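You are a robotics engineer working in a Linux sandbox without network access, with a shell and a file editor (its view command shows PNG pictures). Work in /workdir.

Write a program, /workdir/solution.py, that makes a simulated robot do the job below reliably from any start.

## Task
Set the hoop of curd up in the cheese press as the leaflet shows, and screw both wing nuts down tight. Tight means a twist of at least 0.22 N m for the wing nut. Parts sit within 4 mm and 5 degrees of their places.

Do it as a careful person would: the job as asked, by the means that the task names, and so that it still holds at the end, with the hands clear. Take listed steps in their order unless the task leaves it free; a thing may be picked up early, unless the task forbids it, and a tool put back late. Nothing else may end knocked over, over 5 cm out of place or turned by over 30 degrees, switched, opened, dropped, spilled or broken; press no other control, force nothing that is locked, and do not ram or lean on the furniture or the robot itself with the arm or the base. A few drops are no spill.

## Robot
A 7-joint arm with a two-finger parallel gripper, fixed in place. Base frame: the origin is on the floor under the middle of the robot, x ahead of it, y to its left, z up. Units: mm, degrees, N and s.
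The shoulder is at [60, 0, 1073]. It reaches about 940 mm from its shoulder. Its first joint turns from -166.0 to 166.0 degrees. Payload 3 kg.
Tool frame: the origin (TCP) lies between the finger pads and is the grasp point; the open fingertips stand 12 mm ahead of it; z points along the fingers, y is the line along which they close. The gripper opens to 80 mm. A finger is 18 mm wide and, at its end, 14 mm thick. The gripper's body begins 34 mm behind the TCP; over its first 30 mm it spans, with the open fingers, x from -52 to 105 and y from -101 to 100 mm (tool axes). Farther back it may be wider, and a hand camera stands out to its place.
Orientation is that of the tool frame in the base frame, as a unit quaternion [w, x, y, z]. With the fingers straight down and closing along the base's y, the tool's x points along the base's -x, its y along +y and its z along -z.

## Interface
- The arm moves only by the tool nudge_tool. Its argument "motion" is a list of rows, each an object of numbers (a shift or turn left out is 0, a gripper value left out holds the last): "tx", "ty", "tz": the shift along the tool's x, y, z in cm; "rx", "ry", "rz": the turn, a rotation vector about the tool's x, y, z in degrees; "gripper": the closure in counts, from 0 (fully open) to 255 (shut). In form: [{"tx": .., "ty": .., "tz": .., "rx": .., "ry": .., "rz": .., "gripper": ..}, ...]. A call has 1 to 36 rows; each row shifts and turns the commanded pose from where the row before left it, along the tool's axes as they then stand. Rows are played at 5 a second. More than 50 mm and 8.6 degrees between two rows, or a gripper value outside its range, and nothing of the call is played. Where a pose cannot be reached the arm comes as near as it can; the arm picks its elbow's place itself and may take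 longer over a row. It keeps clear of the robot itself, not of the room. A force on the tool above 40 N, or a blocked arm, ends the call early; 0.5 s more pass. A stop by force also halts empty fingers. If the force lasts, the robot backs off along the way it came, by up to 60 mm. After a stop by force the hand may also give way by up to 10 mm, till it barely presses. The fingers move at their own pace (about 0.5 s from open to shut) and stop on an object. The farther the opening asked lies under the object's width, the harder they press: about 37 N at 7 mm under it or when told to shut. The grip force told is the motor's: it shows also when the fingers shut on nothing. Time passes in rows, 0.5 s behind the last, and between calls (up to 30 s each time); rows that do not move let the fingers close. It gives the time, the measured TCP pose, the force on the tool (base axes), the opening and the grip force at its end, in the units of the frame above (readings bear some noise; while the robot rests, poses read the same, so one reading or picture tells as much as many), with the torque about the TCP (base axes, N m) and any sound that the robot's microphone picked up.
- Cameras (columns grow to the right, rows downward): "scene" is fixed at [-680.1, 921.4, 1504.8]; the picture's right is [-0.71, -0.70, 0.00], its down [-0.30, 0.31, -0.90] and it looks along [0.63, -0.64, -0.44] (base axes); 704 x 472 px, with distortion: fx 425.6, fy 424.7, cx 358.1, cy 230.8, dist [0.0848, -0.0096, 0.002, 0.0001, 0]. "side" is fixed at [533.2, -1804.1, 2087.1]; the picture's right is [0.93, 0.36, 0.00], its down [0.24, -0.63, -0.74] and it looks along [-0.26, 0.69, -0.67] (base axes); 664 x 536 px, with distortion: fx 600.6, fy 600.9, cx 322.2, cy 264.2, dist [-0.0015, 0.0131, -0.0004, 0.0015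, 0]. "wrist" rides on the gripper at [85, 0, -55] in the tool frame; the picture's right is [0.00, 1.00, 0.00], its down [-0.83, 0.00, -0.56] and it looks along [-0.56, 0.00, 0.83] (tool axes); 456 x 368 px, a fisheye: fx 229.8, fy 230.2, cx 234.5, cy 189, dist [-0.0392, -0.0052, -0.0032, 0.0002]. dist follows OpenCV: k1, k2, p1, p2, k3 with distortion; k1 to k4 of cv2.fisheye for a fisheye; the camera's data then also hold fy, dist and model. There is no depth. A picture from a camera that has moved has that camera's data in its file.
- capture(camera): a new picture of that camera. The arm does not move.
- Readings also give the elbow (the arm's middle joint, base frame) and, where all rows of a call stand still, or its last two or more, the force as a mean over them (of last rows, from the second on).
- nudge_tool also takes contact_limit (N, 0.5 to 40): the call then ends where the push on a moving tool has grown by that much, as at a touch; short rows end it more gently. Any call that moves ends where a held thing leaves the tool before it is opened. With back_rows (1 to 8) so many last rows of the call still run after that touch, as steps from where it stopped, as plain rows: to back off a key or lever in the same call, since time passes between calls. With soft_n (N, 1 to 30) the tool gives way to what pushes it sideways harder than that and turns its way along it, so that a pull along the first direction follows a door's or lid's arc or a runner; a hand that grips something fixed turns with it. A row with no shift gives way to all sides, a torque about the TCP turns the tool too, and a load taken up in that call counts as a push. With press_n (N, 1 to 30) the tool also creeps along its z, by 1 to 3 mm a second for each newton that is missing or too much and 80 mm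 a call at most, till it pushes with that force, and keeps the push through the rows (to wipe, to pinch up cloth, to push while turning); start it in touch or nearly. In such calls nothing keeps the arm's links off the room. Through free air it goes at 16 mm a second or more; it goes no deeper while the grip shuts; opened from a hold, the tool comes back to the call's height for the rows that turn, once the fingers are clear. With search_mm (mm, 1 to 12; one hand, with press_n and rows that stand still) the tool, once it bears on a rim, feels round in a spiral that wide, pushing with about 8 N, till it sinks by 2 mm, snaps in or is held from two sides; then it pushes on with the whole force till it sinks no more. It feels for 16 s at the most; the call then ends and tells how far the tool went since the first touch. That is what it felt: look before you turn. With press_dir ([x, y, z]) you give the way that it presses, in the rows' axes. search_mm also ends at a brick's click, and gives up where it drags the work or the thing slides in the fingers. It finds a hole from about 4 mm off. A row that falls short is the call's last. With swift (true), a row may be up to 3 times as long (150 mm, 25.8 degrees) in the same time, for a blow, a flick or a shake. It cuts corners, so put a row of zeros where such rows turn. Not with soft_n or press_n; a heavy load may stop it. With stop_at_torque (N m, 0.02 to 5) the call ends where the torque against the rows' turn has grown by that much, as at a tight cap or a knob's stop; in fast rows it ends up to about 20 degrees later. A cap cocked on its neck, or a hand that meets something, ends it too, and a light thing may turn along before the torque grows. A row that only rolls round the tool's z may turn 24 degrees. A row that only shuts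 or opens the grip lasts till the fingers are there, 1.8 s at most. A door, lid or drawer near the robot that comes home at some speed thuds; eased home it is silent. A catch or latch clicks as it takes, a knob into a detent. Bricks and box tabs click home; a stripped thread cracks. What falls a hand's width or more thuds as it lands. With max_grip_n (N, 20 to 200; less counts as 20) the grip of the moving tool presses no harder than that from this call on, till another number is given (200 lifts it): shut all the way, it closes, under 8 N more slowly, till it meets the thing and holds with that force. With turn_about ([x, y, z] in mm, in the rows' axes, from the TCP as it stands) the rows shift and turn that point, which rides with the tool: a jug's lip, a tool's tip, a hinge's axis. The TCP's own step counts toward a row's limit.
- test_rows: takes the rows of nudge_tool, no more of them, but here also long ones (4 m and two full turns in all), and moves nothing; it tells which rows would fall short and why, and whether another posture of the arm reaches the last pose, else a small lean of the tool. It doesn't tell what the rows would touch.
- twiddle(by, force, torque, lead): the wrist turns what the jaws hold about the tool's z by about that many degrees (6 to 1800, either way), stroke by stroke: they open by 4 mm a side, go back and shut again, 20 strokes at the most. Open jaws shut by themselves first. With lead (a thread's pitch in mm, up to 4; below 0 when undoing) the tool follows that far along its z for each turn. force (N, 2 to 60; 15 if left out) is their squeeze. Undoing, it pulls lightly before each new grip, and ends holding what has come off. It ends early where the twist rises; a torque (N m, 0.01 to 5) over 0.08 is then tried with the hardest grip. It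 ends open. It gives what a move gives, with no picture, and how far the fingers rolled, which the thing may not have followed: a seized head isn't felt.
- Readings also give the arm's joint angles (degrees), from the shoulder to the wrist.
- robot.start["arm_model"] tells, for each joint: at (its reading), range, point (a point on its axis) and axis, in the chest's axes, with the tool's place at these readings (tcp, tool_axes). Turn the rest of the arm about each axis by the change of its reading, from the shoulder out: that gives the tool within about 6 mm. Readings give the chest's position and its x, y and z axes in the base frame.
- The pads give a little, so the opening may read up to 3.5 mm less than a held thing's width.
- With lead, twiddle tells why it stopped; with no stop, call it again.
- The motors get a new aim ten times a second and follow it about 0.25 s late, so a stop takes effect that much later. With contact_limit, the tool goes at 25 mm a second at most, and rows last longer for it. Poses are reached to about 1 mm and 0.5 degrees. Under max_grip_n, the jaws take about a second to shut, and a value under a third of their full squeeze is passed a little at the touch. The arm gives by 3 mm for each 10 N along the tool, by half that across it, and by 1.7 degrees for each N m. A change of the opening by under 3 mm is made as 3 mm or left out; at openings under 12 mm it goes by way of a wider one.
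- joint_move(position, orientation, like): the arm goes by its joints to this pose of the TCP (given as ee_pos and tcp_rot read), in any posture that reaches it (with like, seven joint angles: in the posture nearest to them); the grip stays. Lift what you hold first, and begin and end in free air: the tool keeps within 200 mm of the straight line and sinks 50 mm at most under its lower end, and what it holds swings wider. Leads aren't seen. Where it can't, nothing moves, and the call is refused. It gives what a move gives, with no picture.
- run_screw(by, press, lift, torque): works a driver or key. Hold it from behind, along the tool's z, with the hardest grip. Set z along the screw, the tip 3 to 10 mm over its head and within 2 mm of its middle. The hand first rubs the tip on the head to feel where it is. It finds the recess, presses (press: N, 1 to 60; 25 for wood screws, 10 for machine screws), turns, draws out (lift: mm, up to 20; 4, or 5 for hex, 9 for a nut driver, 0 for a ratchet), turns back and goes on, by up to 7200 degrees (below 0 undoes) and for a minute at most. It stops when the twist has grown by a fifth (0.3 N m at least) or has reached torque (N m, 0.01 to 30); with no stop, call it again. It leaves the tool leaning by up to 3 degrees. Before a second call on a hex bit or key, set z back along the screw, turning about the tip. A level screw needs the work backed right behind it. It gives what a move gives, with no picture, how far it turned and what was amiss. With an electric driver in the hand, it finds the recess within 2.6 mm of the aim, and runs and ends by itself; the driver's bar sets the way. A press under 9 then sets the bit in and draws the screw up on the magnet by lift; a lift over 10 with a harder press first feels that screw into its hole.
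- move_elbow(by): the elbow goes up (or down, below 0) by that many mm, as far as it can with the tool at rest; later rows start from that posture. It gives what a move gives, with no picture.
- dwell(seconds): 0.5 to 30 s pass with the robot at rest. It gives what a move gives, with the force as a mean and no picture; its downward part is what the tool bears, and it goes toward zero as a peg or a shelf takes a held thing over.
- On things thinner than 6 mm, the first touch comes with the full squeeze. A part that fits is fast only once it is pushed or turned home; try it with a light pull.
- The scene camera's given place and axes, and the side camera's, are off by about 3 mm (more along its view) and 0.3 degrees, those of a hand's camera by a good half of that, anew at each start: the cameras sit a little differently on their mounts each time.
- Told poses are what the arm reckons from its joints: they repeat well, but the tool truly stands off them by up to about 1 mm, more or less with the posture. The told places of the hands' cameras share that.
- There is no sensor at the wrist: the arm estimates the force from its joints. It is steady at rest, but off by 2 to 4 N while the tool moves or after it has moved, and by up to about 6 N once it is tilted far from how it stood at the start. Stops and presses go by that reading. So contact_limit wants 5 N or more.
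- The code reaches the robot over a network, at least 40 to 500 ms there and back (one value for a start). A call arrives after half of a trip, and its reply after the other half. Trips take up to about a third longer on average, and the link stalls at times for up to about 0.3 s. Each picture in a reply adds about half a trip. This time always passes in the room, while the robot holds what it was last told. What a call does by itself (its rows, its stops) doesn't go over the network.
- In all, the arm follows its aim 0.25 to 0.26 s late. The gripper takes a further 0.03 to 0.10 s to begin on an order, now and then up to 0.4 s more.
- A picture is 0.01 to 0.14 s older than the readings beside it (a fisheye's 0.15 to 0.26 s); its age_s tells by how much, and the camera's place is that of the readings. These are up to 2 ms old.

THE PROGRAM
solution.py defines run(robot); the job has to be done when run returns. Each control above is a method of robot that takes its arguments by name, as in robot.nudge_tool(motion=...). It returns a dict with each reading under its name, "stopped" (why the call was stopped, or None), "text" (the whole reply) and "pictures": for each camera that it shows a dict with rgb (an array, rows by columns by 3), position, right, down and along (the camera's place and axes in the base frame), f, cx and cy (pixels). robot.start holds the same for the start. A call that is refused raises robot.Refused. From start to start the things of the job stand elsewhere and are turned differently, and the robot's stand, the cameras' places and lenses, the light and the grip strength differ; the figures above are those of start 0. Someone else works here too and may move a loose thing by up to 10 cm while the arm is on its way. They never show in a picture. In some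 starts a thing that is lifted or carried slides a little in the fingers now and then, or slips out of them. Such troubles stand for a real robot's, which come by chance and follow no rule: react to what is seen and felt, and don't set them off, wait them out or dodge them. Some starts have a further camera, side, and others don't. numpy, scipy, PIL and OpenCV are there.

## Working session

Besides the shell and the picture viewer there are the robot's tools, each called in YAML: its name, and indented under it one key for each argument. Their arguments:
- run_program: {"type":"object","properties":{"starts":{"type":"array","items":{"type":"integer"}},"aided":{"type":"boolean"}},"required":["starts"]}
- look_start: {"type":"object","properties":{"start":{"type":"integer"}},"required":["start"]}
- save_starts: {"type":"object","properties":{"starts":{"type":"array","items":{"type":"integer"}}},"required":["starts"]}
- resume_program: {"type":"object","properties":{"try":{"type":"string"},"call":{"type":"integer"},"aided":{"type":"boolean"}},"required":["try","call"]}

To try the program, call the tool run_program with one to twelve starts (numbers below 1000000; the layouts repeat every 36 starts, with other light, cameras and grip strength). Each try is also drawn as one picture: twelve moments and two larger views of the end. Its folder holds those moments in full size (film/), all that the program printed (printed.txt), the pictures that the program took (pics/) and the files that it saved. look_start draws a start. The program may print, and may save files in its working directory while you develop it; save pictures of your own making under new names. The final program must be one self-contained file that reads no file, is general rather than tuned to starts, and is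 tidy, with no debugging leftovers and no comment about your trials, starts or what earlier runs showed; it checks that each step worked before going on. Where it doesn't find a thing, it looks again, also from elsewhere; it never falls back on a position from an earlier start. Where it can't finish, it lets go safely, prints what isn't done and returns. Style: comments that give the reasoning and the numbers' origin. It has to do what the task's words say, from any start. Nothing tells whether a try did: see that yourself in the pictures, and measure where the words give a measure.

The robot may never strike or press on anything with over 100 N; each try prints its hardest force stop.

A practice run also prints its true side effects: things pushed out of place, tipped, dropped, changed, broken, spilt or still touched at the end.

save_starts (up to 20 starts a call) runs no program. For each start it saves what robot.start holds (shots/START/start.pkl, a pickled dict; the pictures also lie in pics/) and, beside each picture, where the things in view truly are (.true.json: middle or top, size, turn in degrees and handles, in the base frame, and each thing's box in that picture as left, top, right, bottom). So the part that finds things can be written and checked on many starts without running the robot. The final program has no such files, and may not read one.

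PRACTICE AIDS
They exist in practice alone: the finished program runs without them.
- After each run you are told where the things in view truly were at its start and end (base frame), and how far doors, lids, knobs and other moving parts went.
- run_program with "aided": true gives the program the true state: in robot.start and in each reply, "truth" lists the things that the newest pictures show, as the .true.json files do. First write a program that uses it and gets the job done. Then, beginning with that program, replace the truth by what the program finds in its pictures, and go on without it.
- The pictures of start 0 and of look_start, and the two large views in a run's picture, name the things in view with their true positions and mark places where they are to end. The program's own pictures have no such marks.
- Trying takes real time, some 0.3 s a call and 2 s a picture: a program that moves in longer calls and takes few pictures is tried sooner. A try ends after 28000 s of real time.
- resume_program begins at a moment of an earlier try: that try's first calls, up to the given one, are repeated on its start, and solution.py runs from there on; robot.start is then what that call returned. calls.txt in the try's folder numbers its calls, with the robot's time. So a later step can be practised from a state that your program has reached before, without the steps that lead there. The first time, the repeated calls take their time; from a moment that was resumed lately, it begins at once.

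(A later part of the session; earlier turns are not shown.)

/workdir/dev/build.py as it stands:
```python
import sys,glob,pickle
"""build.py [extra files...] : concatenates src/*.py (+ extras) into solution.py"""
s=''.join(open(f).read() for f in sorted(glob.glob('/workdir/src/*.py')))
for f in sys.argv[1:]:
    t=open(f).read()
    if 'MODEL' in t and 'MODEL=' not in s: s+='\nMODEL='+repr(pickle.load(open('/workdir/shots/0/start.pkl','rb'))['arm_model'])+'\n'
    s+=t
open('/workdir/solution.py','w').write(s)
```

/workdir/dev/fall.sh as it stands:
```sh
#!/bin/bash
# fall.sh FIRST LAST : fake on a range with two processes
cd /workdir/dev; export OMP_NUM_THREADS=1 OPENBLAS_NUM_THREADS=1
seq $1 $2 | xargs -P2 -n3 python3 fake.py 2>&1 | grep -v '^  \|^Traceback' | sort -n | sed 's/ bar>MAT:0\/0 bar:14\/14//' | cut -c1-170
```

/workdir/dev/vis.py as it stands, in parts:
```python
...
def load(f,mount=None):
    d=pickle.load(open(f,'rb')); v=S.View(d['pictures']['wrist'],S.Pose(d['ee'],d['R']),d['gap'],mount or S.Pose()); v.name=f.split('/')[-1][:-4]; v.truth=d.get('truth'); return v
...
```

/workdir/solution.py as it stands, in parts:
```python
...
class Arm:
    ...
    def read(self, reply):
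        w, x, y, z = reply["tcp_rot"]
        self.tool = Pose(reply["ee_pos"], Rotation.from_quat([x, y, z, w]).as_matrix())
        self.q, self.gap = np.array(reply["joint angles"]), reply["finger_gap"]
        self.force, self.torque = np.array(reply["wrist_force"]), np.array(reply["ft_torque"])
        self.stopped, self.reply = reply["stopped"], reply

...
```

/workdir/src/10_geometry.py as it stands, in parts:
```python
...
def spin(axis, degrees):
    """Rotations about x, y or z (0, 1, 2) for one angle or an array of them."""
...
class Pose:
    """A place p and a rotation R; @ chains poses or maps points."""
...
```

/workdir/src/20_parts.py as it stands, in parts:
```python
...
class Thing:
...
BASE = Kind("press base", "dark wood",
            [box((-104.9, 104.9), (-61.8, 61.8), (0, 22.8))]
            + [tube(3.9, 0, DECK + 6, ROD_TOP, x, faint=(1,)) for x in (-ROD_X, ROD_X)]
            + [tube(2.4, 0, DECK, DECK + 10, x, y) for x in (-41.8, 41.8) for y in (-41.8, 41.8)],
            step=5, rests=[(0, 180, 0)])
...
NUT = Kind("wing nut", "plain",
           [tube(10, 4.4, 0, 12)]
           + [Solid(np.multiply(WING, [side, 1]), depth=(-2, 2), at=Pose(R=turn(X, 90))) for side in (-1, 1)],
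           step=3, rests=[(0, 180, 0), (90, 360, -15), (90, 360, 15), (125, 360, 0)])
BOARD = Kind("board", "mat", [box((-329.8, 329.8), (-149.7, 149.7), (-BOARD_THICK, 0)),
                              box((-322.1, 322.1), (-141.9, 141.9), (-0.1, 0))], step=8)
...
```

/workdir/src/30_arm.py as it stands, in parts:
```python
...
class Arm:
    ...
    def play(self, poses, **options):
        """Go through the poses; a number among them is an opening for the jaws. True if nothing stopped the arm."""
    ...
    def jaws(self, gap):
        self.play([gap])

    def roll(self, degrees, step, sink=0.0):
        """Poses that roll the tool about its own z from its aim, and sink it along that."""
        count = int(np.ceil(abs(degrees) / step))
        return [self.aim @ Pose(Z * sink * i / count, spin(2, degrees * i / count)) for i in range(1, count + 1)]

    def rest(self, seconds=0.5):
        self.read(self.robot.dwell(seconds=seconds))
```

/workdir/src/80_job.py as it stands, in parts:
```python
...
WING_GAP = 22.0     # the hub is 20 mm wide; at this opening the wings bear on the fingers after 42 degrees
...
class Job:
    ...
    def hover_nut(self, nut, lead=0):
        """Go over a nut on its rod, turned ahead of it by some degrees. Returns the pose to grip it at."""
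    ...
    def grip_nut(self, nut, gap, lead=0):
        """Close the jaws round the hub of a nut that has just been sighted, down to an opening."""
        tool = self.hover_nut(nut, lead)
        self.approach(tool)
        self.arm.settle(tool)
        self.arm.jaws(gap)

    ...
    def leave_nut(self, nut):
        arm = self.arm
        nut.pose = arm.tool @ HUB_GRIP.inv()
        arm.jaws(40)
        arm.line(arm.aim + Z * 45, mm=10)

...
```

```bash
cd /workdir && timeout 560 dev/fall.sh 18 35; python3 dev/build.py; python3 -m pyflakes solution.py 2>&1 | head; python3 -c "import solution"
```

```text
18 ok sim575 cpu15 spri:30/30 JM nut>MAT:0/0
19 ok sim575 cpu20 cup:0/0[7s] spri:20/20 nut>MAT:0/0
20 ok sim564 cpu19 spri:10/10[3s] JM nolow:spri JM
21 ok sim615 cpu13 JM nut_L>MAT:10/80 INSP3 nut_L>MAT:10/80
22 ok sim596 cpu22 spri_L:0/90[8s] JM JM nut>MAT:0/0
23 ok sim560 cpu14
24 ok sim601 cpu15 JM spri:20/20 nut_L>MAT:10/80 INSP3 nut_L>MAT:10/80
25 ok sim572 cpu15 cup:0/0[5s] JM
26 ok sim554 cpu17 cup:0/0[5s] foll:36/40 JM spri:20/20
27 ok sim604 cpu19 spri_L:40/130 JM nut>MAT:22/22
28 ok sim549 cpu18 JM bar:14/14 spri_L:0/90[5s] JM
29 ok sim604 cpu21 foll>MAT:42/50 JM bar>MAT:0/0 JM bar:14/14 spri:40/40[7s] spri:40/40
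30 ok sim578 cpu27 foll:40/40 nolow:foll JM spri_L:0/90[6s] nut>MAT:20/20
31 ok sim599 cpu16 foll:35/40 JM nut>MAT:10/10
32 ok sim567 cpu17 spri_L:0/90[4s] JM
33 ok sim648 cpu24 bloc_L>MAT:33/120 INSP3 bloc_L>MAT:33/120 nolow:bloc bloc_L:50/40 INSP3 bloc_L:50/40 spri:30/30[6s] JM nut>MAT:0/0 JM
34 ok sim587 cpu41 foll:18/20 spri_L:0/90[5s] nolow:spri low[22s] JM JM JM
35 ok sim593 cpu14 foll:40/40 JM nut>MAT:20/20
python3.13: No module named pyflakes
```

run_program:
  starts: [214,219,224,229,234,239,244,249,254,259]

```text
start 214: the program ran to its end; ended at 1193 s after 804 calls; force stops 0; side effects: none; picture: runs/046_start214/film.png
truly, at the start (base frame, mm): press base middle [555.0, 379.0, 862.0], turned -45.0 degrees; drip pan middle [384.0, 606.0, 760.0], turned -39.0 degrees; drain cup middle [368.0, 417.0, 766.0], turned -45.0 degrees; cheese hoop middle [282.0, 509.0, 797.0], turned -18.0 degrees; follower disc middle [842.0, 181.0, 769.0], turned -26.0 degrees; pusher block middle [636.0, 87.0, 770.0], turned -108.0 degrees; cross bar middle [484.0, 251.0, 761.0], turned -45.0 degrees; press spring middle [679.0, -3.0, 749.0], turned -135.0 degrees; brass collar middle [608.0, 219.0, 768.0], turned -45.0 degrees; press spring middle [784.0, 121.0, 755.0], turned 94.0 degrees; brass collar middle [647.0, 181.0, 768.0], turned -45.0 degrees; wing nut middle [707.0, 263.0, 764.0], turned -76.0 degrees; wing nut middle [772.0, 61.0, 752.0], turned -10.0 degrees
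truly, at the end (base frame, mm): press base middle [553.0, 376.0, 862.0], turned -45.0 degrees; drip pan middle [552.0, 375.0, 785.0], turned 54.0 degrees; drain cup middle [554.0, 376.0, 794.0], turned -24.0 degrees; cheese hoop middle [554.0, 375.0, 830.0], turned -33.0 degrees; follower disc middle [554.0, 374.0, 865.0], turned -71.0 degrees; pusher block middle [554.0, 374.0, 887.0], turned -94.0 degrees; cross bar middle [553.0, 375.0, 914.0], turned -45.0 degrees; press spring middle [611.0, 318.0, 938.0], turned -46.0 degrees; brass collar middle [495.0, 433.0, 956.0], turned -45.0 degrees; press spring middle [495.0, 433.0, 937.0], turned 91.0 degrees; brass collar middle [612.0, 318.0, 957.0], turned -44.0 degrees; wing nut middle [495.0, 433.0, 972.0], turned 7.0 degrees; wing nut middle [612.0, 318.0, 973.0], turned 45.0 degrees; parts board middle [527.0, 350.0, 755.0], turned -45.0 degrees
spring: the spring isn't in the fingers
wing nut: the wing nut isn't in the fingers

start 219: the program ran to its end; ended at 1797 s after 1024 calls; force stops 0; side effects: none; picture: runs/046_start219/film.png
truly, at the start (base frame, mm): press base middle [555.0, 308.0, 862.0], turned -45.0 degrees; drip pan middle [452.0, 460.0, 760.0], turned -45.0 degrees; drain cup middle [361.0, 299.0, 766.0], turned -147.0 degrees; cheese hoop middle [265.0, 449.0, 797.0], turned 23.0 degrees; follower disc middle [837.0, 152.0, 772.0], turned -27.0 degrees; pusher block middle [736.0, 26.0, 770.0], turned 53.0 degrees; cross bar middle [484.0, 181.0, 761.0], turned -45.0 degrees; press spring middle [686.0, 236.0, 767.0], turned 24.0 degrees; brass collar middle [608.0, 149.0, 768.0], turned -45.0 degrees; press spring middle [682.0, 48.0, 767.0], turned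 169.0 degrees; brass collar middle [647.0, 110.0, 768.0], turned -45.0 degrees; wing nut middle [668.0, -3.0, 764.0], turned 154.0 degrees; wing nut middle [743.0, 192.0, 764.0], turned 168.0 degrees; parts board middle [527.0, 280.0, 755.0], turned -45.0 degrees
truly, at the end (base frame, mm): press base middle [554.0, 309.0, 862.0], turned -45.0 degrees; drip pan middle [553.0, 308.0, 785.0], turned 63.0 degrees; drain cup middle [552.0, 309.0, 795.0], turned 48.0 degrees; cheese hoop middle [552.0, 309.0, 831.0], turned 8.0 degrees; follower disc middle [552.0, 309.0, 866.0], turned -42.0 degrees; pusher block middle [552.0, 308.0, 888.0], turned 63.0 degrees; cross bar middle [553.0, 309.0, 915.0], turned -45.0 degrees; press spring middle [495.0, 367.0, 939.0], turned 22.0 degrees; brass collar middle [611.0, 250.0, 957.0], turned -20.0 degrees; press spring middle [611.0, 250.0, 938.0], turned 166.0 degrees; brass collar middle [495.0, 367.0, 958.0], turned -31.0 degrees; wing nut middle [496.0, 367.0, 974.0], turned -13.0 degrees; wing nut middle [569.0, 285.0, 933.0], turned -34.0 degrees; parts board middle [527.0, 279.0, 755.0], turned -45.0 degrees
pusher block: the pusher block isn't in the fingers
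cross bar: the cross bar isn't in the fingers
collar: the collar isn't in the fingers
wing nut: the wing nut isn't in the fingers
wing nut: the wing nut isn't in the fingers
wing nut: the wing nut doesn't sit right
wing nut: the wing nut isn't where it was seen
wing nut: no way to grip the wing nut
wing nut: no way to grip the wing nut
Stopped: no way to grip the wing nut. Not done: wing nut, tightening the nuts.

start 224: the program ran to its end; ended at 1173 s after 723 calls; force stops 0; side effects: none; picture: runs/046_start224/film.png
truly, at the start (base frame, mm): press base middle [520.0, 484.0, 862.0], turned -45.0 degrees; drip pan middle [417.0, 636.0, 760.0], turned -45.0 degrees; drain cup middle [332.0, 523.0, 766.0], turned -45.0 degrees; cheese hoop middle [263.0, 676.0, 797.0], turned 11.0 degrees; follower disc middle [786.0, 337.0, 772.0], turned 80.0 degrees; pusher block middle [742.0, 182.0, 758.0], turned 40.0 degrees; cross bar middle [449.0, 357.0, 761.0], turned -45.0 degrees; press spring middle [675.0, 432.0, 767.0], turned 148.0 degrees; brass collar middle [573.0, 325.0, 768.0], turned -45.0 degrees; press spring middle [668.0, 139.0, 755.0], turned -136.0 degrees; brass collar middle [612.0, 286.0, 768.0], turned -45.0 degrees; wing nut middle [679.0, 219.0, 764.0], turned 20.0 degrees; wing nut middle [618.0, 174.0, 764.0], turned 53.0 degrees; parts board middle [491.0, 456.0, 755.0], turned -45.0 degrees
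truly, at the end (base frame, mm): press base middle [522.0, 484.0, 862.0], turned -45.0 degrees; drip pan middle [522.0, 485.0, 785.0], turned -29.0 degrees; drain cup middle [522.0, 484.0, 794.0], turned -48.0 degrees; cheese hoop middle [522.0, 483.0, 830.0], turned -24.0 degrees; follower disc middle [522.0, 484.0, 865.0], turned 123.0 degrees; pusher block middle [523.0, 484.0, 887.0], turned 40.0 degrees; cross bar middle [522.0, 485.0, 914.0], turned -45.0 degrees; press spring middle [463.0, 543.0, 938.0], turned 146.0 degrees; brass collar middle [463.0, 543.0, 957.0], turned -49.0 degrees; press spring middle [580.0, 426.0, 938.0], turned -145.0 degrees; brass collar middle [580.0, 426.0, 957.0], turned -48.0 degrees; wing nut middle [463.0, 542.0, 973.0], turned -15.0 degrees; wing nut middle [580.0, 426.0, 972.0], turned -115.0 degrees; parts board middle [493.0, 456.0, 755.0], turned -45.0 degrees
hoop: the hoop isn't in the fingers
follower: the follower isn't in the fingers

start 229: the program ran to its end; ended at 1108 s after 793 calls; force stops 0; side effects: none; picture: runs/046_start229/film.png
truly, at the start (base frame, mm): press base middle [590.0, 272.0, 862.0], turned -45.0 degrees; drip pan middle [488.0, 424.0, 760.0], turned -45.0 degrees; drain cup middle [403.0, 311.0, 766.0], turned -45.0 degrees; cheese hoop middle [335.0, 406.0, 797.0], turned 45.0 degrees; follower disc middle [903.0, 105.0, 770.0], turned 151.0 degrees; pusher block middle [751.0, 76.0, 770.0], turned 46.0 degrees; cross bar middle [520.0, 145.0, 761.0], turned -45.0 degrees; press spring middle [448.0, 134.0, 755.0], turned -95.0 degrees; brass collar middle [643.0, 113.0, 768.0], turned -45.0 degrees; press spring middle [832.0, 63.0, 767.0], turned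 72.0 degrees; brass collar middle [682.0, 74.0, 768.0], turned -45.0 degrees; wing nut middle [771.0, 192.0, 764.0], turned 58.0 degrees; wing nut middle [819.0, -16.0, 752.0], turned 30.0 degrees; parts board middle [562.0, 244.0, 755.0], turned -45.0 degrees
truly, at the end (base frame, mm): press base middle [592.0, 273.0, 862.0], turned -45.0 degrees; drip pan middle [591.0, 272.0, 785.0], turned 102.0 degrees; drain cup middle [592.0, 273.0, 794.0], turned -85.0 degrees; cheese hoop middle [593.0, 274.0, 830.0], turned 29.0 degrees; follower disc middle [593.0, 275.0, 865.0], turned 2.0 degrees; pusher block middle [594.0, 274.0, 887.0], turned 77.0 degrees; cross bar middle [592.0, 273.0, 914.0], turned -45.0 degrees; press spring middle [533.0, 331.0, 938.0], turned -89.0 degrees; brass collar middle [534.0, 331.0, 957.0], turned -54.0 degrees; press spring middle [650.0, 215.0, 938.0], turned 55.0 degrees; brass collar middle [649.0, 215.0, 957.0], turned -47.0 degrees; wing nut middle [650.0, 215.0, 973.0], turned 95.0 degrees; wing nut middle [534.0, 332.0, 972.0], turned -157.0 degrees; parts board middle [563.0, 245.0, 755.0], turned -45.0 degrees
drip pan: the drip pan isn't in the fingers
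drain cup: the drain cup isn't in the fingers

start 234: the program ran to its end; ended at 1077 s after 729 calls; force stops 0; side effects: none; picture: runs/046_start234/film.png
truly, at the start (base frame, mm): press base middle [590.0, 343.0, 862.0], turned -45.0 degrees; drip pan middle [488.0, 495.0, 760.0], turned -45.0 degrees; drain cup middle [368.0, 369.0, 766.0], turned -65.0 degrees; cheese hoop middle [345.0, 533.0, 797.0], turned -42.0 degrees; follower disc middle [832.0, 57.0, 760.0], turned -30.0 degrees; pusher block middle [742.0, 121.0, 770.0], turned 23.0 degrees; cross bar middle [520.0, 216.0, 761.0], turned -45.0 degrees; press spring middle [614.0, 69.0, 767.0], turned -85.0 degrees; press spring middle [798.0, 259.0, 767.0], turned -125.0 degrees; wing nut middle [733.0, -7.0, 752.0], turned -133.0 degrees; wing nut middle [689.0, 46.0, 764.0], turned -45.0 degrees
truly, at the end (base frame, mm): press base middle [588.0, 345.0, 862.0], turned -46.0 degrees; drip pan middle [587.0, 345.0, 785.0], turned 91.0 degrees; drain cup middle [587.0, 345.0, 794.0], turned -68.0 degrees; cheese hoop middle [587.0, 344.0, 830.0], turned -44.0 degrees; follower disc middle [586.0, 344.0, 865.0], turned -59.0 degrees; pusher block middle [586.0, 343.0, 887.0], turned 24.0 degrees; cross bar middle [587.0, 345.0, 914.0], turned -46.0 degrees; press spring middle [645.0, 287.0, 938.0], turned -87.0 degrees; brass collar middle [531.0, 404.0, 957.0], turned -64.0 degrees; press spring middle [530.0, 404.0, 938.0], turned -131.0 degrees; wing nut middle [645.0, 287.0, 973.0], turned -91.0 degrees; wing nut middle [530.0, 404.0, 972.0], turned 63.0 degrees; parts board middle [563.0, 314.0, 755.0], turned -45.0 degrees

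start 239: the program ran to its end; ended at 927 s after 679 calls; force stops 0; side effects: none; picture: runs/046_start239/film.png
truly, at the start (base frame, mm): press base middle [449.0, 555.0, 862.0], turned -45.0 degrees; drip pan middle [346.0, 707.0, 760.0], turned -45.0 degrees; drain cup middle [261.0, 594.0, 766.0], turned -45.0 degrees; cheese hoop middle [260.0, 801.0, 797.0], turned -123.0 degrees; follower disc middle [658.0, 425.0, 772.0], turned 146.0 degrees; pusher block middle [612.0, 322.0, 770.0], turned -45.0 degrees; cross bar middle [378.0, 428.0, 761.0], turned -45.0 degrees; press spring middle [405.0, 336.0, 767.0], turned 20.0 degrees; brass collar middle [502.0, 396.0, 768.0], turned -45.0 degrees; press spring middle [745.0, 351.0, 755.0], turned 11.0 degrees; brass collar middle [541.0, 357.0, 768.0], turned -45.0 degrees; wing nut middle [533.0, 276.0, 764.0], turned -93.0 degrees; wing nut middle [634.0, 231.0, 752.0], turned 138.0 degrees
truly, at the end (base frame, mm): press base middle [447.0, 555.0, 862.0], turned -45.0 degrees; drip pan middle [445.0, 556.0, 785.0], turned -27.0 degrees; drain cup middle [447.0, 555.0, 794.0], turned -46.0 degrees; cheese hoop middle [447.0, 555.0, 830.0], turned -123.0 degrees; follower disc middle [447.0, 555.0, 865.0], turned 145.0 degrees; pusher block middle [447.0, 555.0, 887.0], turned -45.0 degrees; cross bar middle [447.0, 554.0, 914.0], turned -45.0 degrees; press spring middle [389.0, 612.0, 938.0], turned 5.0 degrees; brass collar middle [389.0, 613.0, 957.0], turned -47.0 degrees; press spring middle [505.0, 496.0, 938.0], turned 10.0 degrees; brass collar middle [505.0, 496.0, 957.0], turned -47.0 degrees; wing nut middle [389.0, 613.0, 972.0], turned 90.0 degrees; wing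 nut middle [504.0, 497.0, 973.0], turned 43.0 degrees; parts board middle [420.0, 527.0, 755.0], turned -45.0 degrees

start 244: the program ran to its end; ended at 1097 s after 717 calls; force stops 0; side effects: none; picture: runs/046_start244/film.png
truly, at the start (base frame, mm): press base middle [529.0, 442.0, 862.0], turned 127.0 degrees; drip pan middle [382.0, 601.0, 760.0], turned -45.0 degrees; drain cup middle [297.0, 488.0, 766.0], turned -45.0 degrees; cheese hoop middle [222.0, 623.0, 797.0], turned 28.0 degrees; follower disc middle [670.0, 295.0, 772.0], turned -176.0 degrees; pusher block middle [755.0, 191.0, 758.0], turned -9.0 degrees; cross bar middle [414.0, 322.0, 761.0], turned -45.0 degrees; press spring middle [477.0, 146.0, 749.0], turned 133.0 degrees; brass collar middle [537.0, 290.0, 768.0], turned -45.0 degrees; press spring middle [696.0, 167.0, 755.0], turned 31.0 degrees; brass collar middle [576.0, 251.0, 768.0], turned -45.0 degrees; wing nut middle [595.0, 170.0, 764.0], turned 73.0 degrees; wing nut middle [634.0, 93.0, 752.0], turned -25.0 degrees; parts board middle [456.0, 421.0, 755.0], turned -45.0 degrees
truly, at the end (base frame, mm): press base middle [531.0, 443.0, 862.0], turned 127.0 degrees; drip pan middle [531.0, 444.0, 785.0], turned -84.0 degrees; drain cup middle [530.0, 444.0, 794.0], turned -49.0 degrees; cheese hoop middle [531.0, 445.0, 830.0], turned 21.0 degrees; follower disc middle [531.0, 444.0, 865.0], turned -174.0 degrees; pusher block middle [531.0, 443.0, 887.0], turned -18.0 degrees; cross bar middle [531.0, 444.0, 914.0], turned -53.0 degrees; press spring middle [580.0, 377.0, 938.0], turned 171.0 degrees; brass collar middle [482.0, 508.0, 957.0], turned -54.0 degrees; press spring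 middle [482.0, 508.0, 938.0], turned 49.0 degrees; brass collar middle [579.0, 378.0, 957.0], turned -56.0 degrees; wing nut middle [482.0, 509.0, 973.0], turned 113.0 degrees; wing nut middle [580.0, 377.0, 972.0], turned -134.0 degrees; parts board middle [457.0, 421.0, 755.0], turned -45.0 degrees
wing nut: the wing nut isn't in the fingers

start 249: the program ran to its end; ended at 1364 s after 760 calls; force stops 0; side effects: none; picture: runs/046_start249/film.png
truly, at the start (base frame, mm): press base middle [590.0, 343.0, 862.0], turned -45.0 degrees; drip pan middle [488.0, 495.0, 760.0], turned -45.0 degrees; drain cup middle [377.0, 397.0, 766.0], turned -89.0 degrees; cheese hoop middle [392.0, 584.0, 797.0], turned -48.0 degrees; follower disc middle [847.0, 187.0, 772.0], turned 172.0 degrees; pusher block middle [808.0, 37.0, 762.0], turned -144.0 degrees; cross bar middle [520.0, 216.0, 761.0], turned -45.0 degrees; press spring middle [750.0, 285.0, 767.0], turned -29.0 degrees; brass collar middle [643.0, 184.0, 768.0], turned -45.0 degrees; press spring middle [783.0, -2.0, 755.0], turned -26.0 degrees; brass collar middle [682.0, 145.0, 768.0], turned -45.0 degrees; wing nut middle [730.0, 204.0, 764.0], turned -27.0 degrees; wing nut middle [746.0, 108.0, 764.0], turned -123.0 degrees
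truly, at the end (base frame, mm): press base middle [591.0, 344.0, 862.0], turned -45.0 degrees; drip pan middle [591.0, 344.0, 785.0], turned -46.0 degrees; drain cup middle [591.0, 344.0, 794.0], turned -91.0 degrees; cheese hoop middle [591.0, 345.0, 830.0], turned -47.0 degrees; follower disc middle [591.0, 345.0, 865.0], turned 141.0 degrees; pusher block middle [591.0, 345.0, 887.0], turned 42.0 degrees; cross bar middle [592.0, 344.0, 914.0], turned -46.0 degrees; press spring middle [534.0, 403.0, 938.0], turned -46.0 degrees; brass collar middle [534.0, 403.0, 957.0], turned -32.0 degrees; press spring middle [649.0, 286.0, 938.0], turned -11.0 degrees; brass collar middle [648.0, 286.0, 956.0], turned -63.0 degrees; wing nut middle [649.0, 286.0, 972.0], turned -131.0 degrees; wing nut middle [533.0, 402.0, 973.0], turned -53.0 degrees; parts board middle [562.0, 315.0, 755.0], turned -45.0 degrees

start 254: the program ran to its end; ended at 1069 s after 707 calls; force stops 0; side effects: none; picture: runs/046_start254/film.png
truly, at the start (base frame, mm): press base middle [626.0, 379.0, 862.0], turned -45.0 degrees; drip pan middle [523.0, 531.0, 760.0], turned -45.0 degrees; drain cup middle [438.0, 417.0, 766.0], turned -45.0 degrees; cheese hoop middle [325.0, 477.0, 797.0], turned 24.0 degrees; follower disc middle [935.0, 166.0, 766.0], turned -21.0 degrees; pusher block middle [788.0, 145.0, 770.0], turned -45.0 degrees; cross bar middle [555.0, 251.0, 761.0], turned -45.0 degrees; press spring middle [434.0, 259.0, 749.0], turned -49.0 degrees; brass collar middle [679.0, 219.0, 768.0], turned -45.0 degrees; press spring middle [760.0, 223.0, 767.0], turned -45.0 degrees; brass collar middle [718.0, 181.0, 768.0], turned -45.0 degrees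; wing nut middle [749.0, 121.0, 764.0], turned -45.0 degrees; wing nut middle [807.0, 69.0, 752.0], turned 30.0 degrees; parts board middle [597.0, 350.0, 755.0], turned -45.0 degrees
truly, at the end (base frame, mm): press base middle [625.0, 377.0, 862.0], turned -45.0 degrees; drip pan middle [624.0, 375.0, 785.0], turned -3.0 degrees; drain cup middle [624.0, 376.0, 794.0], turned -48.0 degrees; cheese hoop middle [624.0, 376.0, 830.0], turned 21.0 degrees; follower disc middle [624.0, 377.0, 865.0], turned -50.0 degrees; pusher block middle [624.0, 377.0, 887.0], turned -45.0 degrees; cross bar middle [625.0, 377.0, 914.0], turned -45.0 degrees; press spring middle [683.0, 318.0, 938.0], turned -76.0 degrees; brass collar middle [567.0, 435.0, 957.0], turned -62.0 degrees; press spring middle [568.0, 435.0, 938.0], turned -47.0 degrees; brass collar middle [682.0, 319.0, 957.0], turned -50.0 degrees; wing nut middle [567.0, 435.0, 973.0], turned -45.0 degrees; wing nut middle [682.0, 318.0, 972.0], turned -153.0 degrees; parts board middle [597.0, 350.0, 755.0], turned -45.0 degrees

start 259: the program ran to its end; ended at 939 s after 664 calls; force stops 0; side effects: none; picture: runs/046_start259/film.png
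truly, at the start (base frame, mm): press base middle [520.0, 343.0, 862.0], turned -45.0 degrees; drip pan middle [417.0, 495.0, 760.0], turned -45.0 degrees; drain cup middle [332.0, 382.0, 766.0], turned -45.0 degrees; cheese hoop middle [254.0, 519.0, 797.0], turned -98.0 degrees; follower disc middle [724.0, 171.0, 772.0], turned 160.0 degrees; pusher block middle [807.0, 105.0, 758.0], turned 47.0 degrees; cross bar middle [452.0, 200.0, 761.0], turned 137.0 degrees; press spring middle [604.0, 238.0, 767.0], turned 67.0 degrees; brass collar middle [573.0, 184.0, 768.0], turned -45.0 degrees; press spring middle [675.0, 100.0, 767.0], turned 90.0 degrees; brass collar middle [612.0, 145.0, 768.0], turned -45.0 degrees; wing nut middle [562.0, 103.0, 764.0], turned -45.0 degrees; wing nut middle [651.0, 38.0, 764.0], turned -13.0 degrees; parts board middle [491.0, 315.0, 755.0], turned -45.0 degrees; leaflet middle [719.0, 467.0, 873.0], turned -43.0 degrees
truly, at the end (base frame, mm): press base middle [518.0, 341.0, 862.0], turned -44.0 degrees; drip pan middle [518.0, 340.0, 785.0], turned 76.0 degrees; drain cup middle [517.0, 339.0, 794.0], turned -47.0 degrees; cheese hoop middle [518.0, 340.0, 830.0], turned -81.0 degrees; follower disc middle [518.0, 340.0, 865.0], turned 132.0 degrees; pusher block middle [518.0, 340.0, 887.0], turned 31.0 degrees; cross bar middle [518.0, 341.0, 914.0], turned 136.0 degrees; press spring middle [460.0, 398.0, 938.0], turned 74.0 degrees; brass collar middle [459.0, 399.0, 957.0], turned -48.0 degrees; press spring middle [577.0, 283.0, 938.0], turned 75.0 degrees; wing nut middle [460.0, 399.0, 972.0], turned 75.0 degrees; wing nut middle [577.0, 284.0, 973.0], turned 94.0 degrees; parts board middle [492.0, 315.0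, 755.0], turned -45.0 degrees
```

```bash
cd /workdir && ls runs/046_start219 && cat runs/046_start219/printed.txt && ls runs/046_start219/pics | wc -l && tail -5 runs/046_start214/calls.txt && cp solution.py solution_046.py
```

```text
calls.txt
film
film.png
pics
printed.txt
solution.py
pusher block: the pusher block isn't in the fingers
cross bar: the cross bar isn't in the fingers
collar: the collar isn't in the fingers
wing nut: the wing nut isn't in the fingers
wing nut: the wing nut isn't in the fingers
wing nut: the wing nut doesn't sit right
wing nut: the wing nut isn't where it was seen
wing nut: no way to grip the wing nut
wing nut: no way to grip the wing nut
Stopped: no way to grip the wing nut. Not done: wing nut, tightening the nuts.
418
800 1187.5 s dwell
801 1187.6 s capture
802 1188.8 s nudge_tool
803 1190.7 s nudge_tool
804 1192.5 s nudge_tool
```

View /workdir/runs/046_start219/film.png

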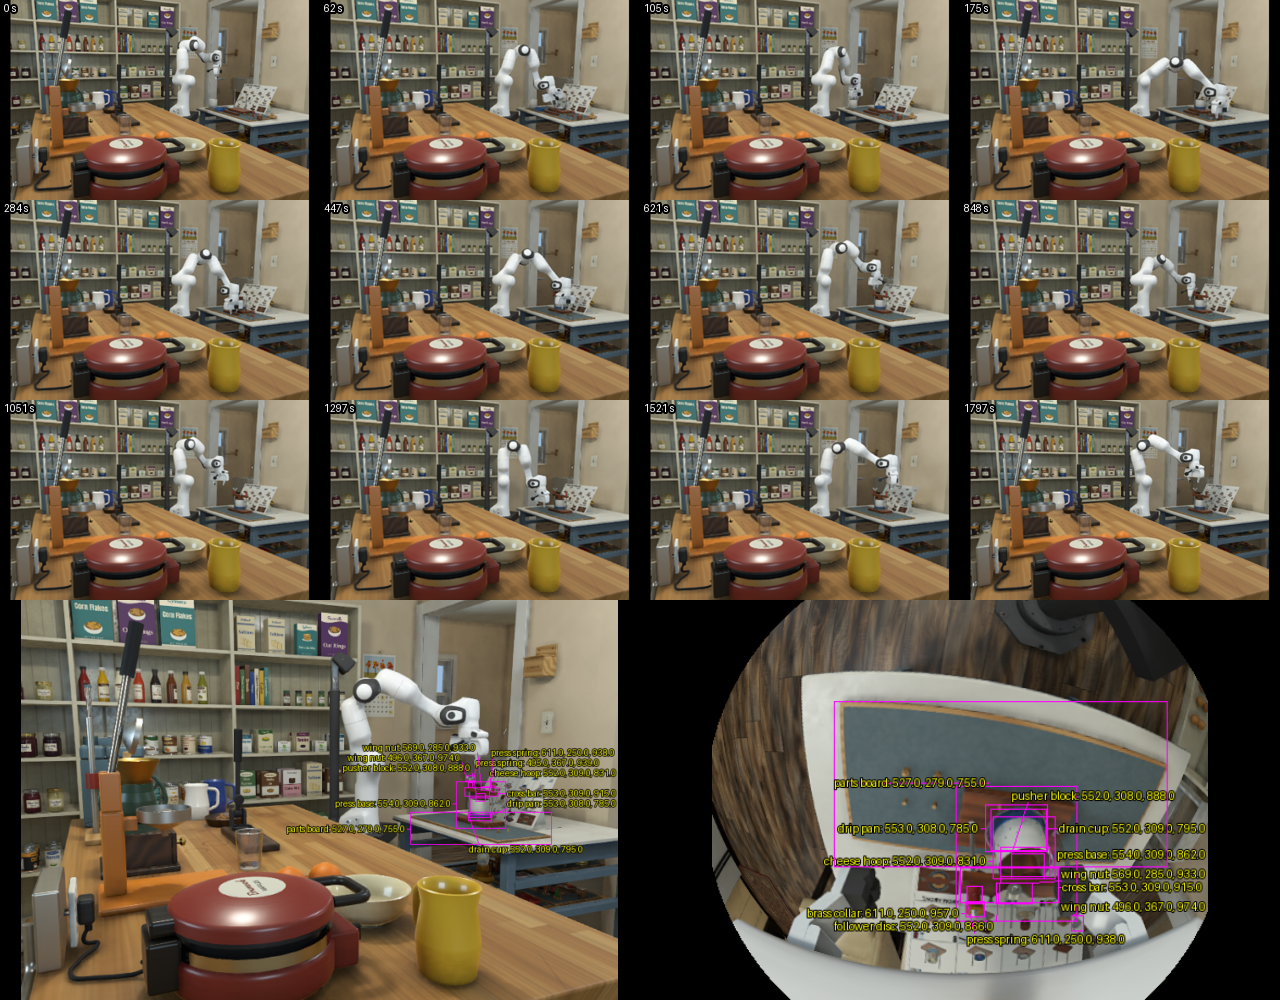

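```bash
cd /workdir && cmp solution.py runs/046_start219/solution.py && echo same_file; ls runs/046_start219/pics | head -6; python3 - <<'EOF'
import glob, json, numpy as np
fs=sorted(glob.glob('runs/046_start219/pics/*wrist.json'))
print(len(fs)); print(open(fs[5]).read()[:500])
caps=[l.split() for l in open('runs/046_start219/calls.txt') if 'capture' in l]
print(len(caps))
for f,c in list(zip(fs[-len(caps):],caps)):
    if 700<float(c[1])<1330:
        d=json.load(open(f)); p=np.array(d['position'])+0*np.array(d['along'])
        print(f.split('/')[-1][:3],c[0],c[1],np.round(p).astype(int),end=' | ')
EOF
```

```text
same_file
000_scene.json
000_scene.png
000_side.json
000_side.png
000_wrist.json
000_wrist.png
207
{"position": [540.1, 197.5, 867.3], "right": [-0.845, -0.493, -0.2072], "down": [-0.5166, 0.6527, 0.5542], "along": [-0.138, 0.5753, -0.8062], "f": 229.8, "cx": 234.5, "cy": 189.0, "fy": 230.2, "dist": [-0.0392, -0.0052, -0.0032, 0.0002], "model": "fisheye", "age_s": 0.235}
206
309 442 704.7 [ 481  379 1079] | 313 446 709.4 [622 105 885] | 322 450 713.6 [ 554  309 1060] | 330 454 720.1 [ 552  307 1047] | 335 465 736.7 [548 207 880] | 346 469 741.4 [ 573    8 1077] | 350 473 745.4 [ 421  144 1076] | 355 477 760.4 [ 310  270 1076] | 361 481 766.1 [624  26 880] | 370 485 771.4 [ 476  282 1041] | 377 489 783.8 [ 475  281 1062] | 381 493 788.1 [506  -7 876] | 390 497 792.8 [ 591  166 1049] | 404 501 802.0 [ 591  164 1072] | 408 505 807.3 [743 -43 876] | 417 509 812.6 [ 579  342 1050] | 428 513 824.2 [ 415  390 1082] | 432 517 828.8 [ 414  370 1083] | 435 521 832.8 [ 582  357 1083] | 469 525 842.8 [ 409  375 1074] | 472 529 848.1 [ 578  358 1075] | 476 535 863.3 [865 172 868] | 488 539 876.8 [ 572    8 1076] | 492 543 881.1 [ 421  143 1077] | 496 547 886.8 [ 310  269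 1076] | 500 551 895.6 [514  58 876] | 512 555 900.9 [ 572    8 1076] | 516 559 910.7 [ 421  143 1076] | 520 563 922.7 [ 310  269 1076] | 524 567 927.1 [569 447 897] | 529 571 931.4 [392 447 896] | 533 577 943.4 [393 623 898] | 537 585 959.5 [ 310  269 1077] | 541 600 993.7 [ 421  143 1078] | 545 604 1001.3 [ 572    8 1077] | 549 608 1006.9 [ 540 -150  898] | 554 613 1013.8 [530  26 898] | 558 617 1018.2 [707  36 897] | 562 621 1022.3 [ 572    8 1078] | 566 625 1031.4 [ 421  143 1078] | 570 629 1036.7 [ 310  270 1078] | 574 633 1041.9 [476 438 898] | 579 637 1053.1 [349 561 898] | 585 641 1057.2 [473 649 906] | 589 645 1061.8 [ 310  269 1076] | 593 649 1072.3 [ 421  144 1077] | 597 653 1077.6 [ 573    8 1076] | 602 657 1082.9 [339  53 897] | 606 661 1095.4 [333 228 896] | 610 665 1100.1 [509 235 896] | 614 669 1104.2 [ 572    8 1077] | 618 673 1113.2 [ 420  144 1077] | 622 677 1122.0 [ 310  270 1077] | 629 681 1126.5 [565 105 876] | 637 685 1130.5 [ 613  164 1048] | 653 689 1140.5 [ 584  334 1073] | 657 693 1146.2 [ 603  158 1106] | 661 699 1156.7 [ 514  252 1106] | 666 703 1168.9 [ 566   10 1076] | 670 707 1173.0 [ 418  148 1076] | 674 711 1177.7 [ 311  277 1075] | 678 715 1188.2 [544 547 974] | 682 719 1194.0 [408 481 895] | 686 723 1199.7 [362 652 894] | 691 727 1212.0 [ 310  277 1076] | 695 731 1216.2 [ 418  148 1075] | 699 735 1220.7 [ 566   10 1076] | 703 739 1232.0 [ 534 -117  897] | 707 743 1241.9 [530  60 896] | 711 747 1250.3 [707  63 897] | 715 751 1256.4 [ 567   10 1077] | 719 757 1267.3 [ 418  148 1077] | 723 761 1278.3 [ 310  276 1076] | 728 765 1282.5 [537  67 875] | 732 769 1287.0 [ 566   10 1077] | 736 773 1296.8 [ 418  148 1076] | 740 777 1302.1 [ 310  277 1076] | 744 781 1311.8 [582 443 896] | 748 785 1324.0 [405 447 896] | 754 789 1328.2 [402 618 896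] | 
```

```bash
cd /workdir && python3 - <<'EOF'
import glob, cv2, numpy as np
ims=[]
for s in (214,224,229,234,239,244,249,254,259):
    f=sorted(glob.glob(f'runs/046_start{s}/pics/*wrist.png'))[-1]
    im=cv2.imread(f); im=cv2.resize(im,(456,368)); cv2.putText(im,str(s),(5,22),0,.7,(0,255,255),2); ims.append(im)
cv2.imwrite('view/a.png',np.vstack([np.hstack(ims[i:i+3]) for i in (0,3,6)]))
EOF
ls runs/046_start234/film
```

```text
00_0s.png
01_53s.png
02_91s.png
03_138s.png
04_196s.png
05_271s.png
06_339s.png
07_466s.png
08_645s.png
09_796s.png
10_931s.png
11_1077s.png
```

View /workdir/view/a.png

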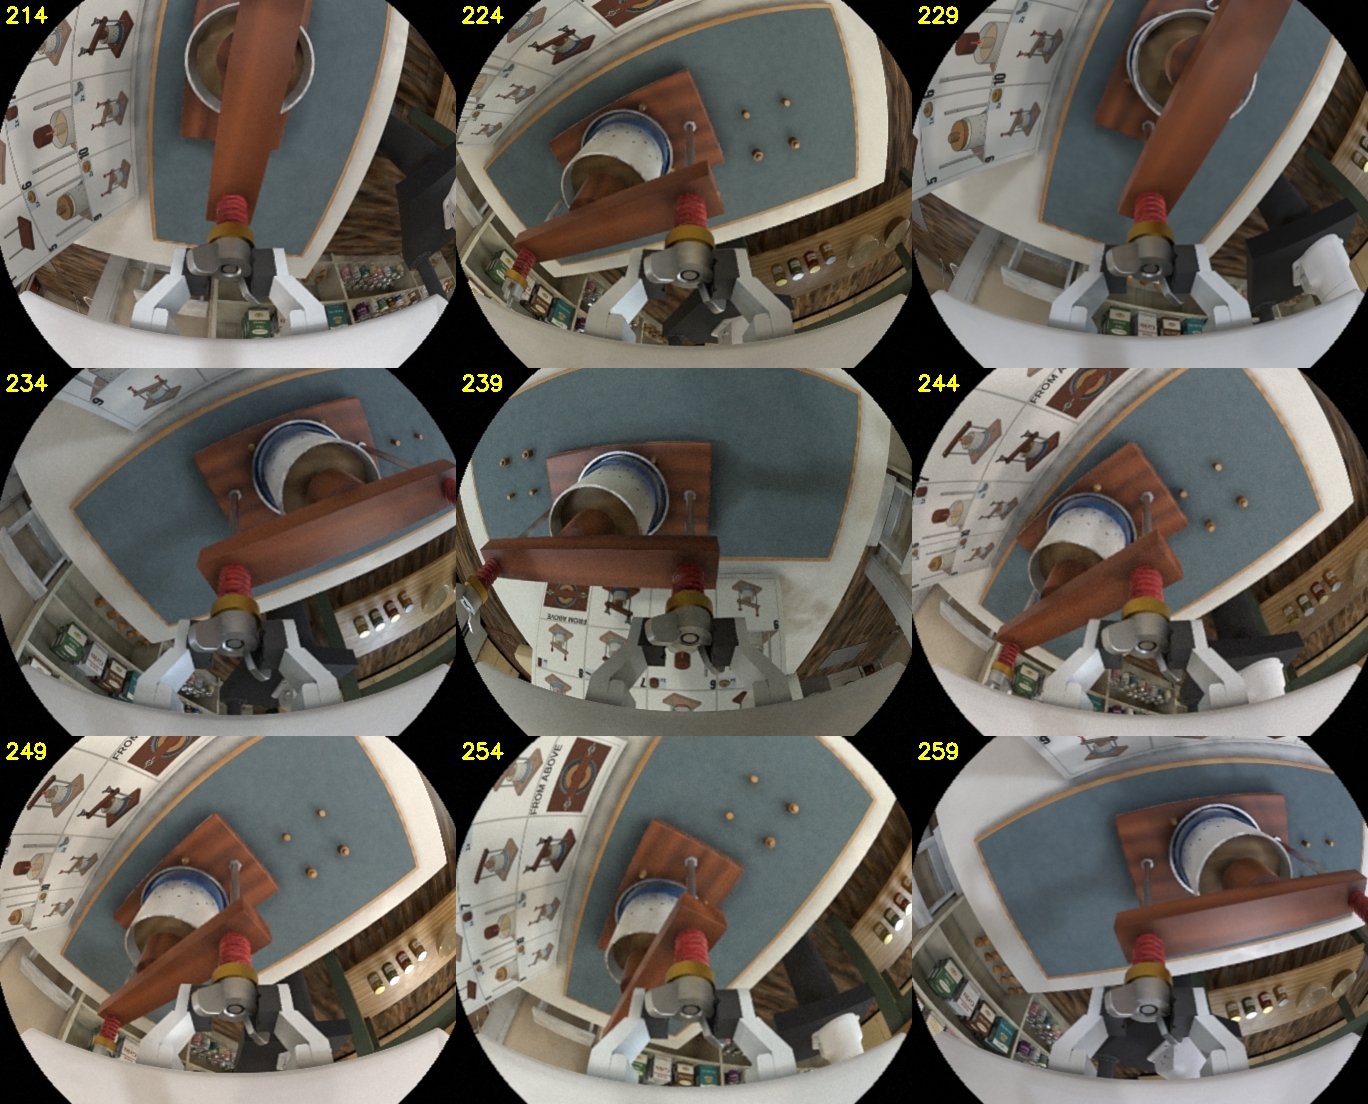

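```bash
cd /workdir && sed -n 683,700p runs/046_start219/calls.txt | tr '\n' ';'; python3 - <<'EOF'
import glob, cv2, json, numpy as np
def tile(f,t):
    im=cv2.imread(f); cv2.putText(im,t,(5,22),0,.7,(0,255,255),2); return im
ims=[tile(f'runs/046_start219/pics/{n}_wrist.png',f'219:{n}') for n in ('629','637','653','657','661')]
fs=sorted(glob.glob('runs/046_start219/pics/*wrist.png')); ims.append(tile(fs[-1],'219:last'))
for s,rod in ((234,(645,287)),(259,(577,284))):
    best=None
    for f in sorted(glob.glob(f'runs/046_start{s}/pics/*wrist.json')):
        d=json.load(open(f)); p,a,dn=(np.array(d[k]) for k in ('position','along','down'))
        tcp=p-85*(-.83*dn-.56*a)+55*(-.56*dn+.83*a)
        if np.hypot(*(tcp[:2]-rod))<8 and tcp[2]<990: best=f
    ims.append(tile(best[:-4]+'png',f'{s} other rod'))
ims.append(ims[0]*0)
cv2.imwrite('view/a.png',np.vstack([np.hstack(ims[i:i+3]) for i in (0,3,6)]))
EOF
```

```text
683 1129.3 s nudge_tool;684 1130.5 s dwell;685 1130.5 s capture;686 1138.3 s nudge_tool;687 1139.3 s nudge_tool;688 1140.4 s dwell;689 1140.5 s capture;690 1144.2 s nudge_tool;691 1145.0 s nudge_tool;692 1146.1 s dwell;693 1146.2 s capture;694 1149.5 s nudge_tool;695 1151.9 s joint_move;696 1154.7 s nudge_tool;697 1155.5 s nudge_tool;698 1156.6 s dwell;699 1156.7 s capture;700 1166.7 s nudge_tool;
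```

View /workdir/view/a.png

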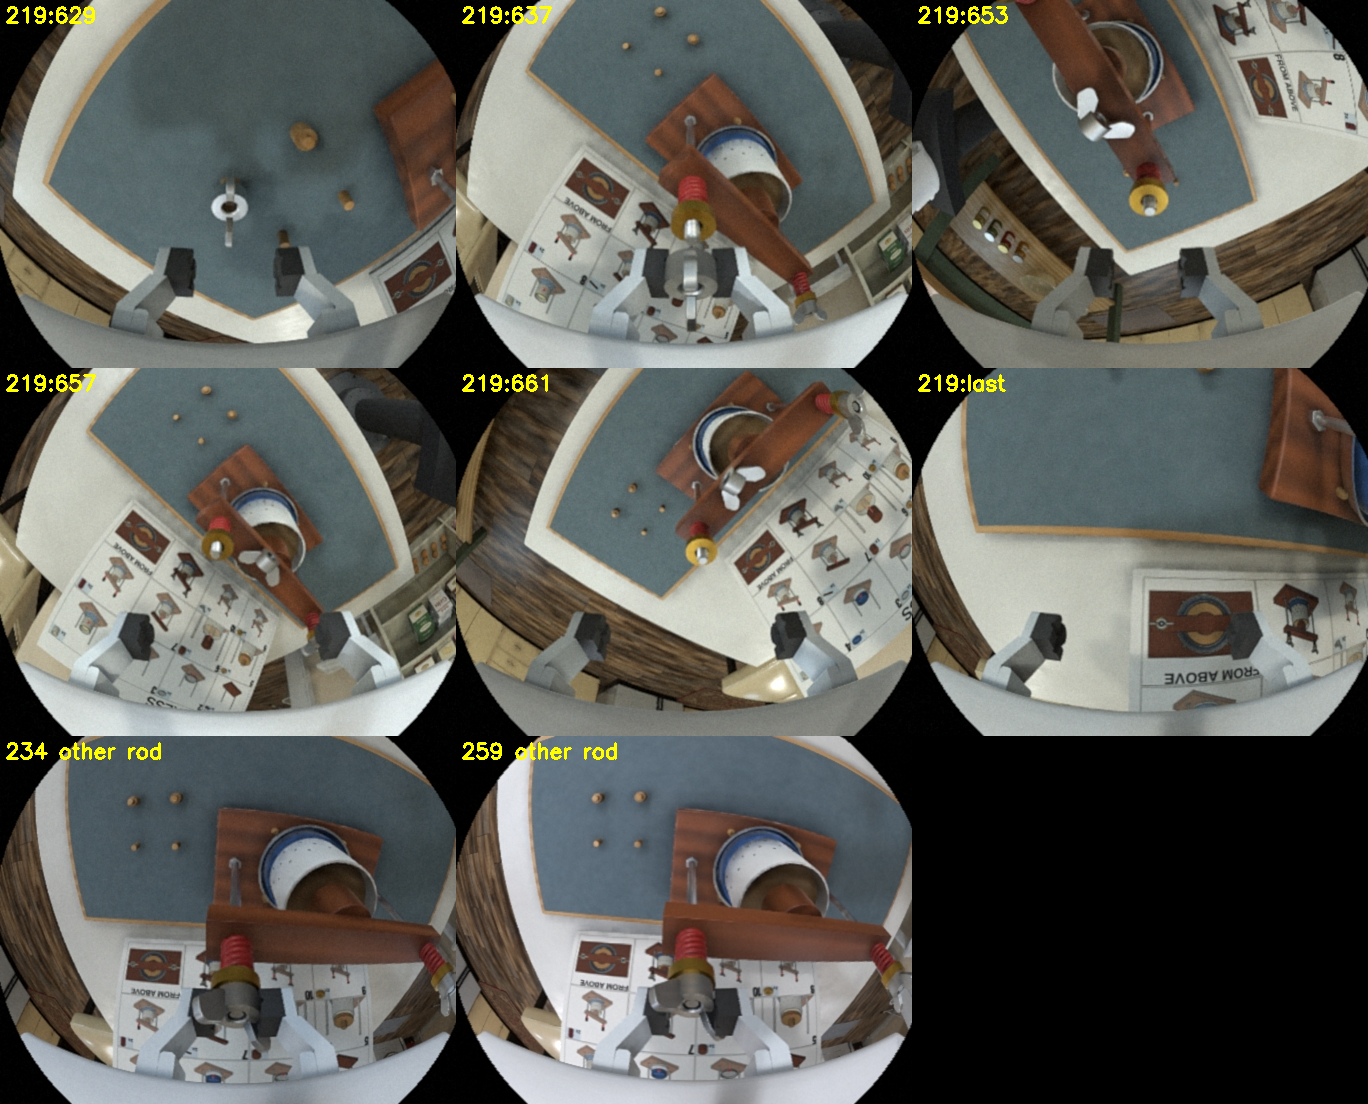

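```bash
cd /workdir && grep -nE "open\(|pickle|truth|print\(|import |TODO|DEV|debug|trial|start [0-9]|run [0-9]|sleep" solution.py; python3 - <<'EOF'
import ast,re
s=open('solution.py').read(); t=ast.parse(s)
names=[n.name for n in ast.walk(t) if isinstance(n,(ast.FunctionDef,ast.ClassDef))]+[x.id for n in t.body if isinstance(n,ast.Assign) for tg in n.targets for x in ast.walk(tg) if isinstance(x,ast.Name)]
print('unused:',[n for n in set(names) if len(re.findall(r'\b'+n+r'\b',s))<2 and not n.startswith('__')])
print('lines',s.count('\n'))
EOF
```

```text
1:import contextlib
2:import copy
3:import functools
4:import itertools
6:import cv2
7:import numpy as np
8:from scipy.spatial import cKDTree
9:from scipy.spatial.transform import Rotation
1020:def footprint(thing):
1028:            and not outward(t, footprint(thing)).any(-1).all()]
1134:        on_edge = np.ptp(self.ground(footprint(thing))) > 1
2193:                print(f"{name}: {trouble}")
2235:        print(f"Stopped: {trouble}. Not done: {', '.join(left)}.")
2239:        print(f"The hand couldn't move away: {trouble}.")
unused: []
lines 2239
```

```bash
cd /workdir && cat > dev/x_tight.py <<'EOF'


def run(robot):
    job = Job(robot); arm, scene = job.arm, job.scene
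    scene.board = Thing(BOARD, Pose((492, 315, 752), spin(2, -45)))
    scene.base = Thing(BASE, Pose((518, 341, 752), spin(2, -44)))
    for x, y, z, yaw in ((460, 399, 972, 75), (577, 284, 973, 94)):
        nut = Thing(NUT, Pose((x, y, z - 11.65), spin(2, yaw)))
        job.hover_nut(nut); arm.jaws(40)
        job.grip_nut(nut, WING_GAP, 30)
        arm.rest(); zero = arm.torque[2]; out = []
        for k in range(30):
            arm.play(arm.roll(1.5, 0.75)); arm.rest()
            twist_now = arm.torque[2] - zero
            if k == 0 or twist_now > 0.2:
                seen = robot.capture(camera="wrist").get('truth') or []
                yaws = [t['yaw'] for t in seen if t['name'] == 'press base' or t['name'] == 'wing nut' and abs(t['centre'][0] - x) < 20]
                out.append(f"{twist_now:.2f}Nm {yaws}")
            if twist_now > 0.42:
                break
        print('nut at', x, y, 'zero', zero, 'twist [base, nut yaw]:', out)
        job.leave_nut(nut)
EOF
python3 dev/build.py dev/x_tight.py && python3 -c "import solution"
```

```text
(no output)
```

resume_program:
  try: "046_start259"
  call: 664
  aided: true

```text
start 259: the program ran to its end; ended at 1015 s after 70 calls; force stops 0; side effects: none; picture: runs/047_start259/film.png
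truly, at the start (base frame, mm): press base middle [520.0, 343.0, 862.0], turned -45.0 degrees; drip pan middle [417.0, 495.0, 760.0], turned -45.0 degrees; drain cup middle [332.0, 382.0, 766.0], turned -45.0 degrees; cheese hoop middle [254.0, 519.0, 797.0], turned -98.0 degrees; follower disc middle [724.0, 171.0, 772.0], turned 160.0 degrees; pusher block middle [807.0, 105.0, 758.0], turned 47.0 degrees; cross bar middle [452.0, 200.0, 761.0], turned 137.0 degrees; press spring middle [604.0, 238.0, 767.0], turned 67.0 degrees; brass collar middle [573.0, 184.0, 768.0], turned -45.0 degrees; press spring middle [675.0, 100.0, 767.0], turned 90.0 degrees; brass collar middle [612.0, 145.0, 768.0], turned -45.0 degrees; wing nut middle [562.0, 103.0, 764.0], turned -45.0 degrees; wing nut middle [651.0, 38.0, 764.0], turned -13.0 degrees; parts board middle [491.0, 315.0, 755.0], turned -45.0 degrees; leaflet middle [719.0, 467.0, 873.0], turned -43.0 degrees
truly, at the end (base frame, mm): press base middle [518.0, 341.0, 862.0], turned -44.0 degrees; drip pan middle [518.0, 340.0, 785.0], turned 76.0 degrees; drain cup middle [517.0, 339.0, 794.0], turned -47.0 degrees; cheese hoop middle [518.0, 340.0, 830.0], turned -81.0 degrees; follower disc middle [518.0, 340.0, 865.0], turned 132.0 degrees; pusher block middle [518.0, 340.0, 887.0], turned 31.0 degrees; cross bar middle [518.0, 341.0, 914.0], turned 136.0 degrees; press spring middle [460.0, 398.0, 938.0], turned 74.0 degrees; brass collar middle [459.0, 399.0, 957.0], turned -48.0 degrees; press spring middle [577.0, 283.0, 938.0], turned 75.0 degrees; brass collar middle [577.0, 283.0, 957.0], turned -45.0 degrees; wing nut middle [460.0, 399.0, 972.0], turned 75.0 degrees; wing nut middle [577.0,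 284.0, 973.0], turned 94.0 degrees; parts board middle [492.0, 315.0, 755.0], turned -45.0 degrees; leaflet middle [719.0, 467.0, 873.0], turned -43.0 degrees; lamp chimney middle [541.0, 364.0, 601.0], turned -45.0 degrees
nut at 460 399 zero 0.04 twist [base, nut yaw]: ['-0.03Nm [-44.0, 75.0]', '0.93Nm [-44.0, 75.0]']
nut at 577 284 zero -0.09 twist [base, nut yaw]: ['0.06Nm [-44.0, 94.0]', '1.11Nm [-44.0, 94.0]']
```

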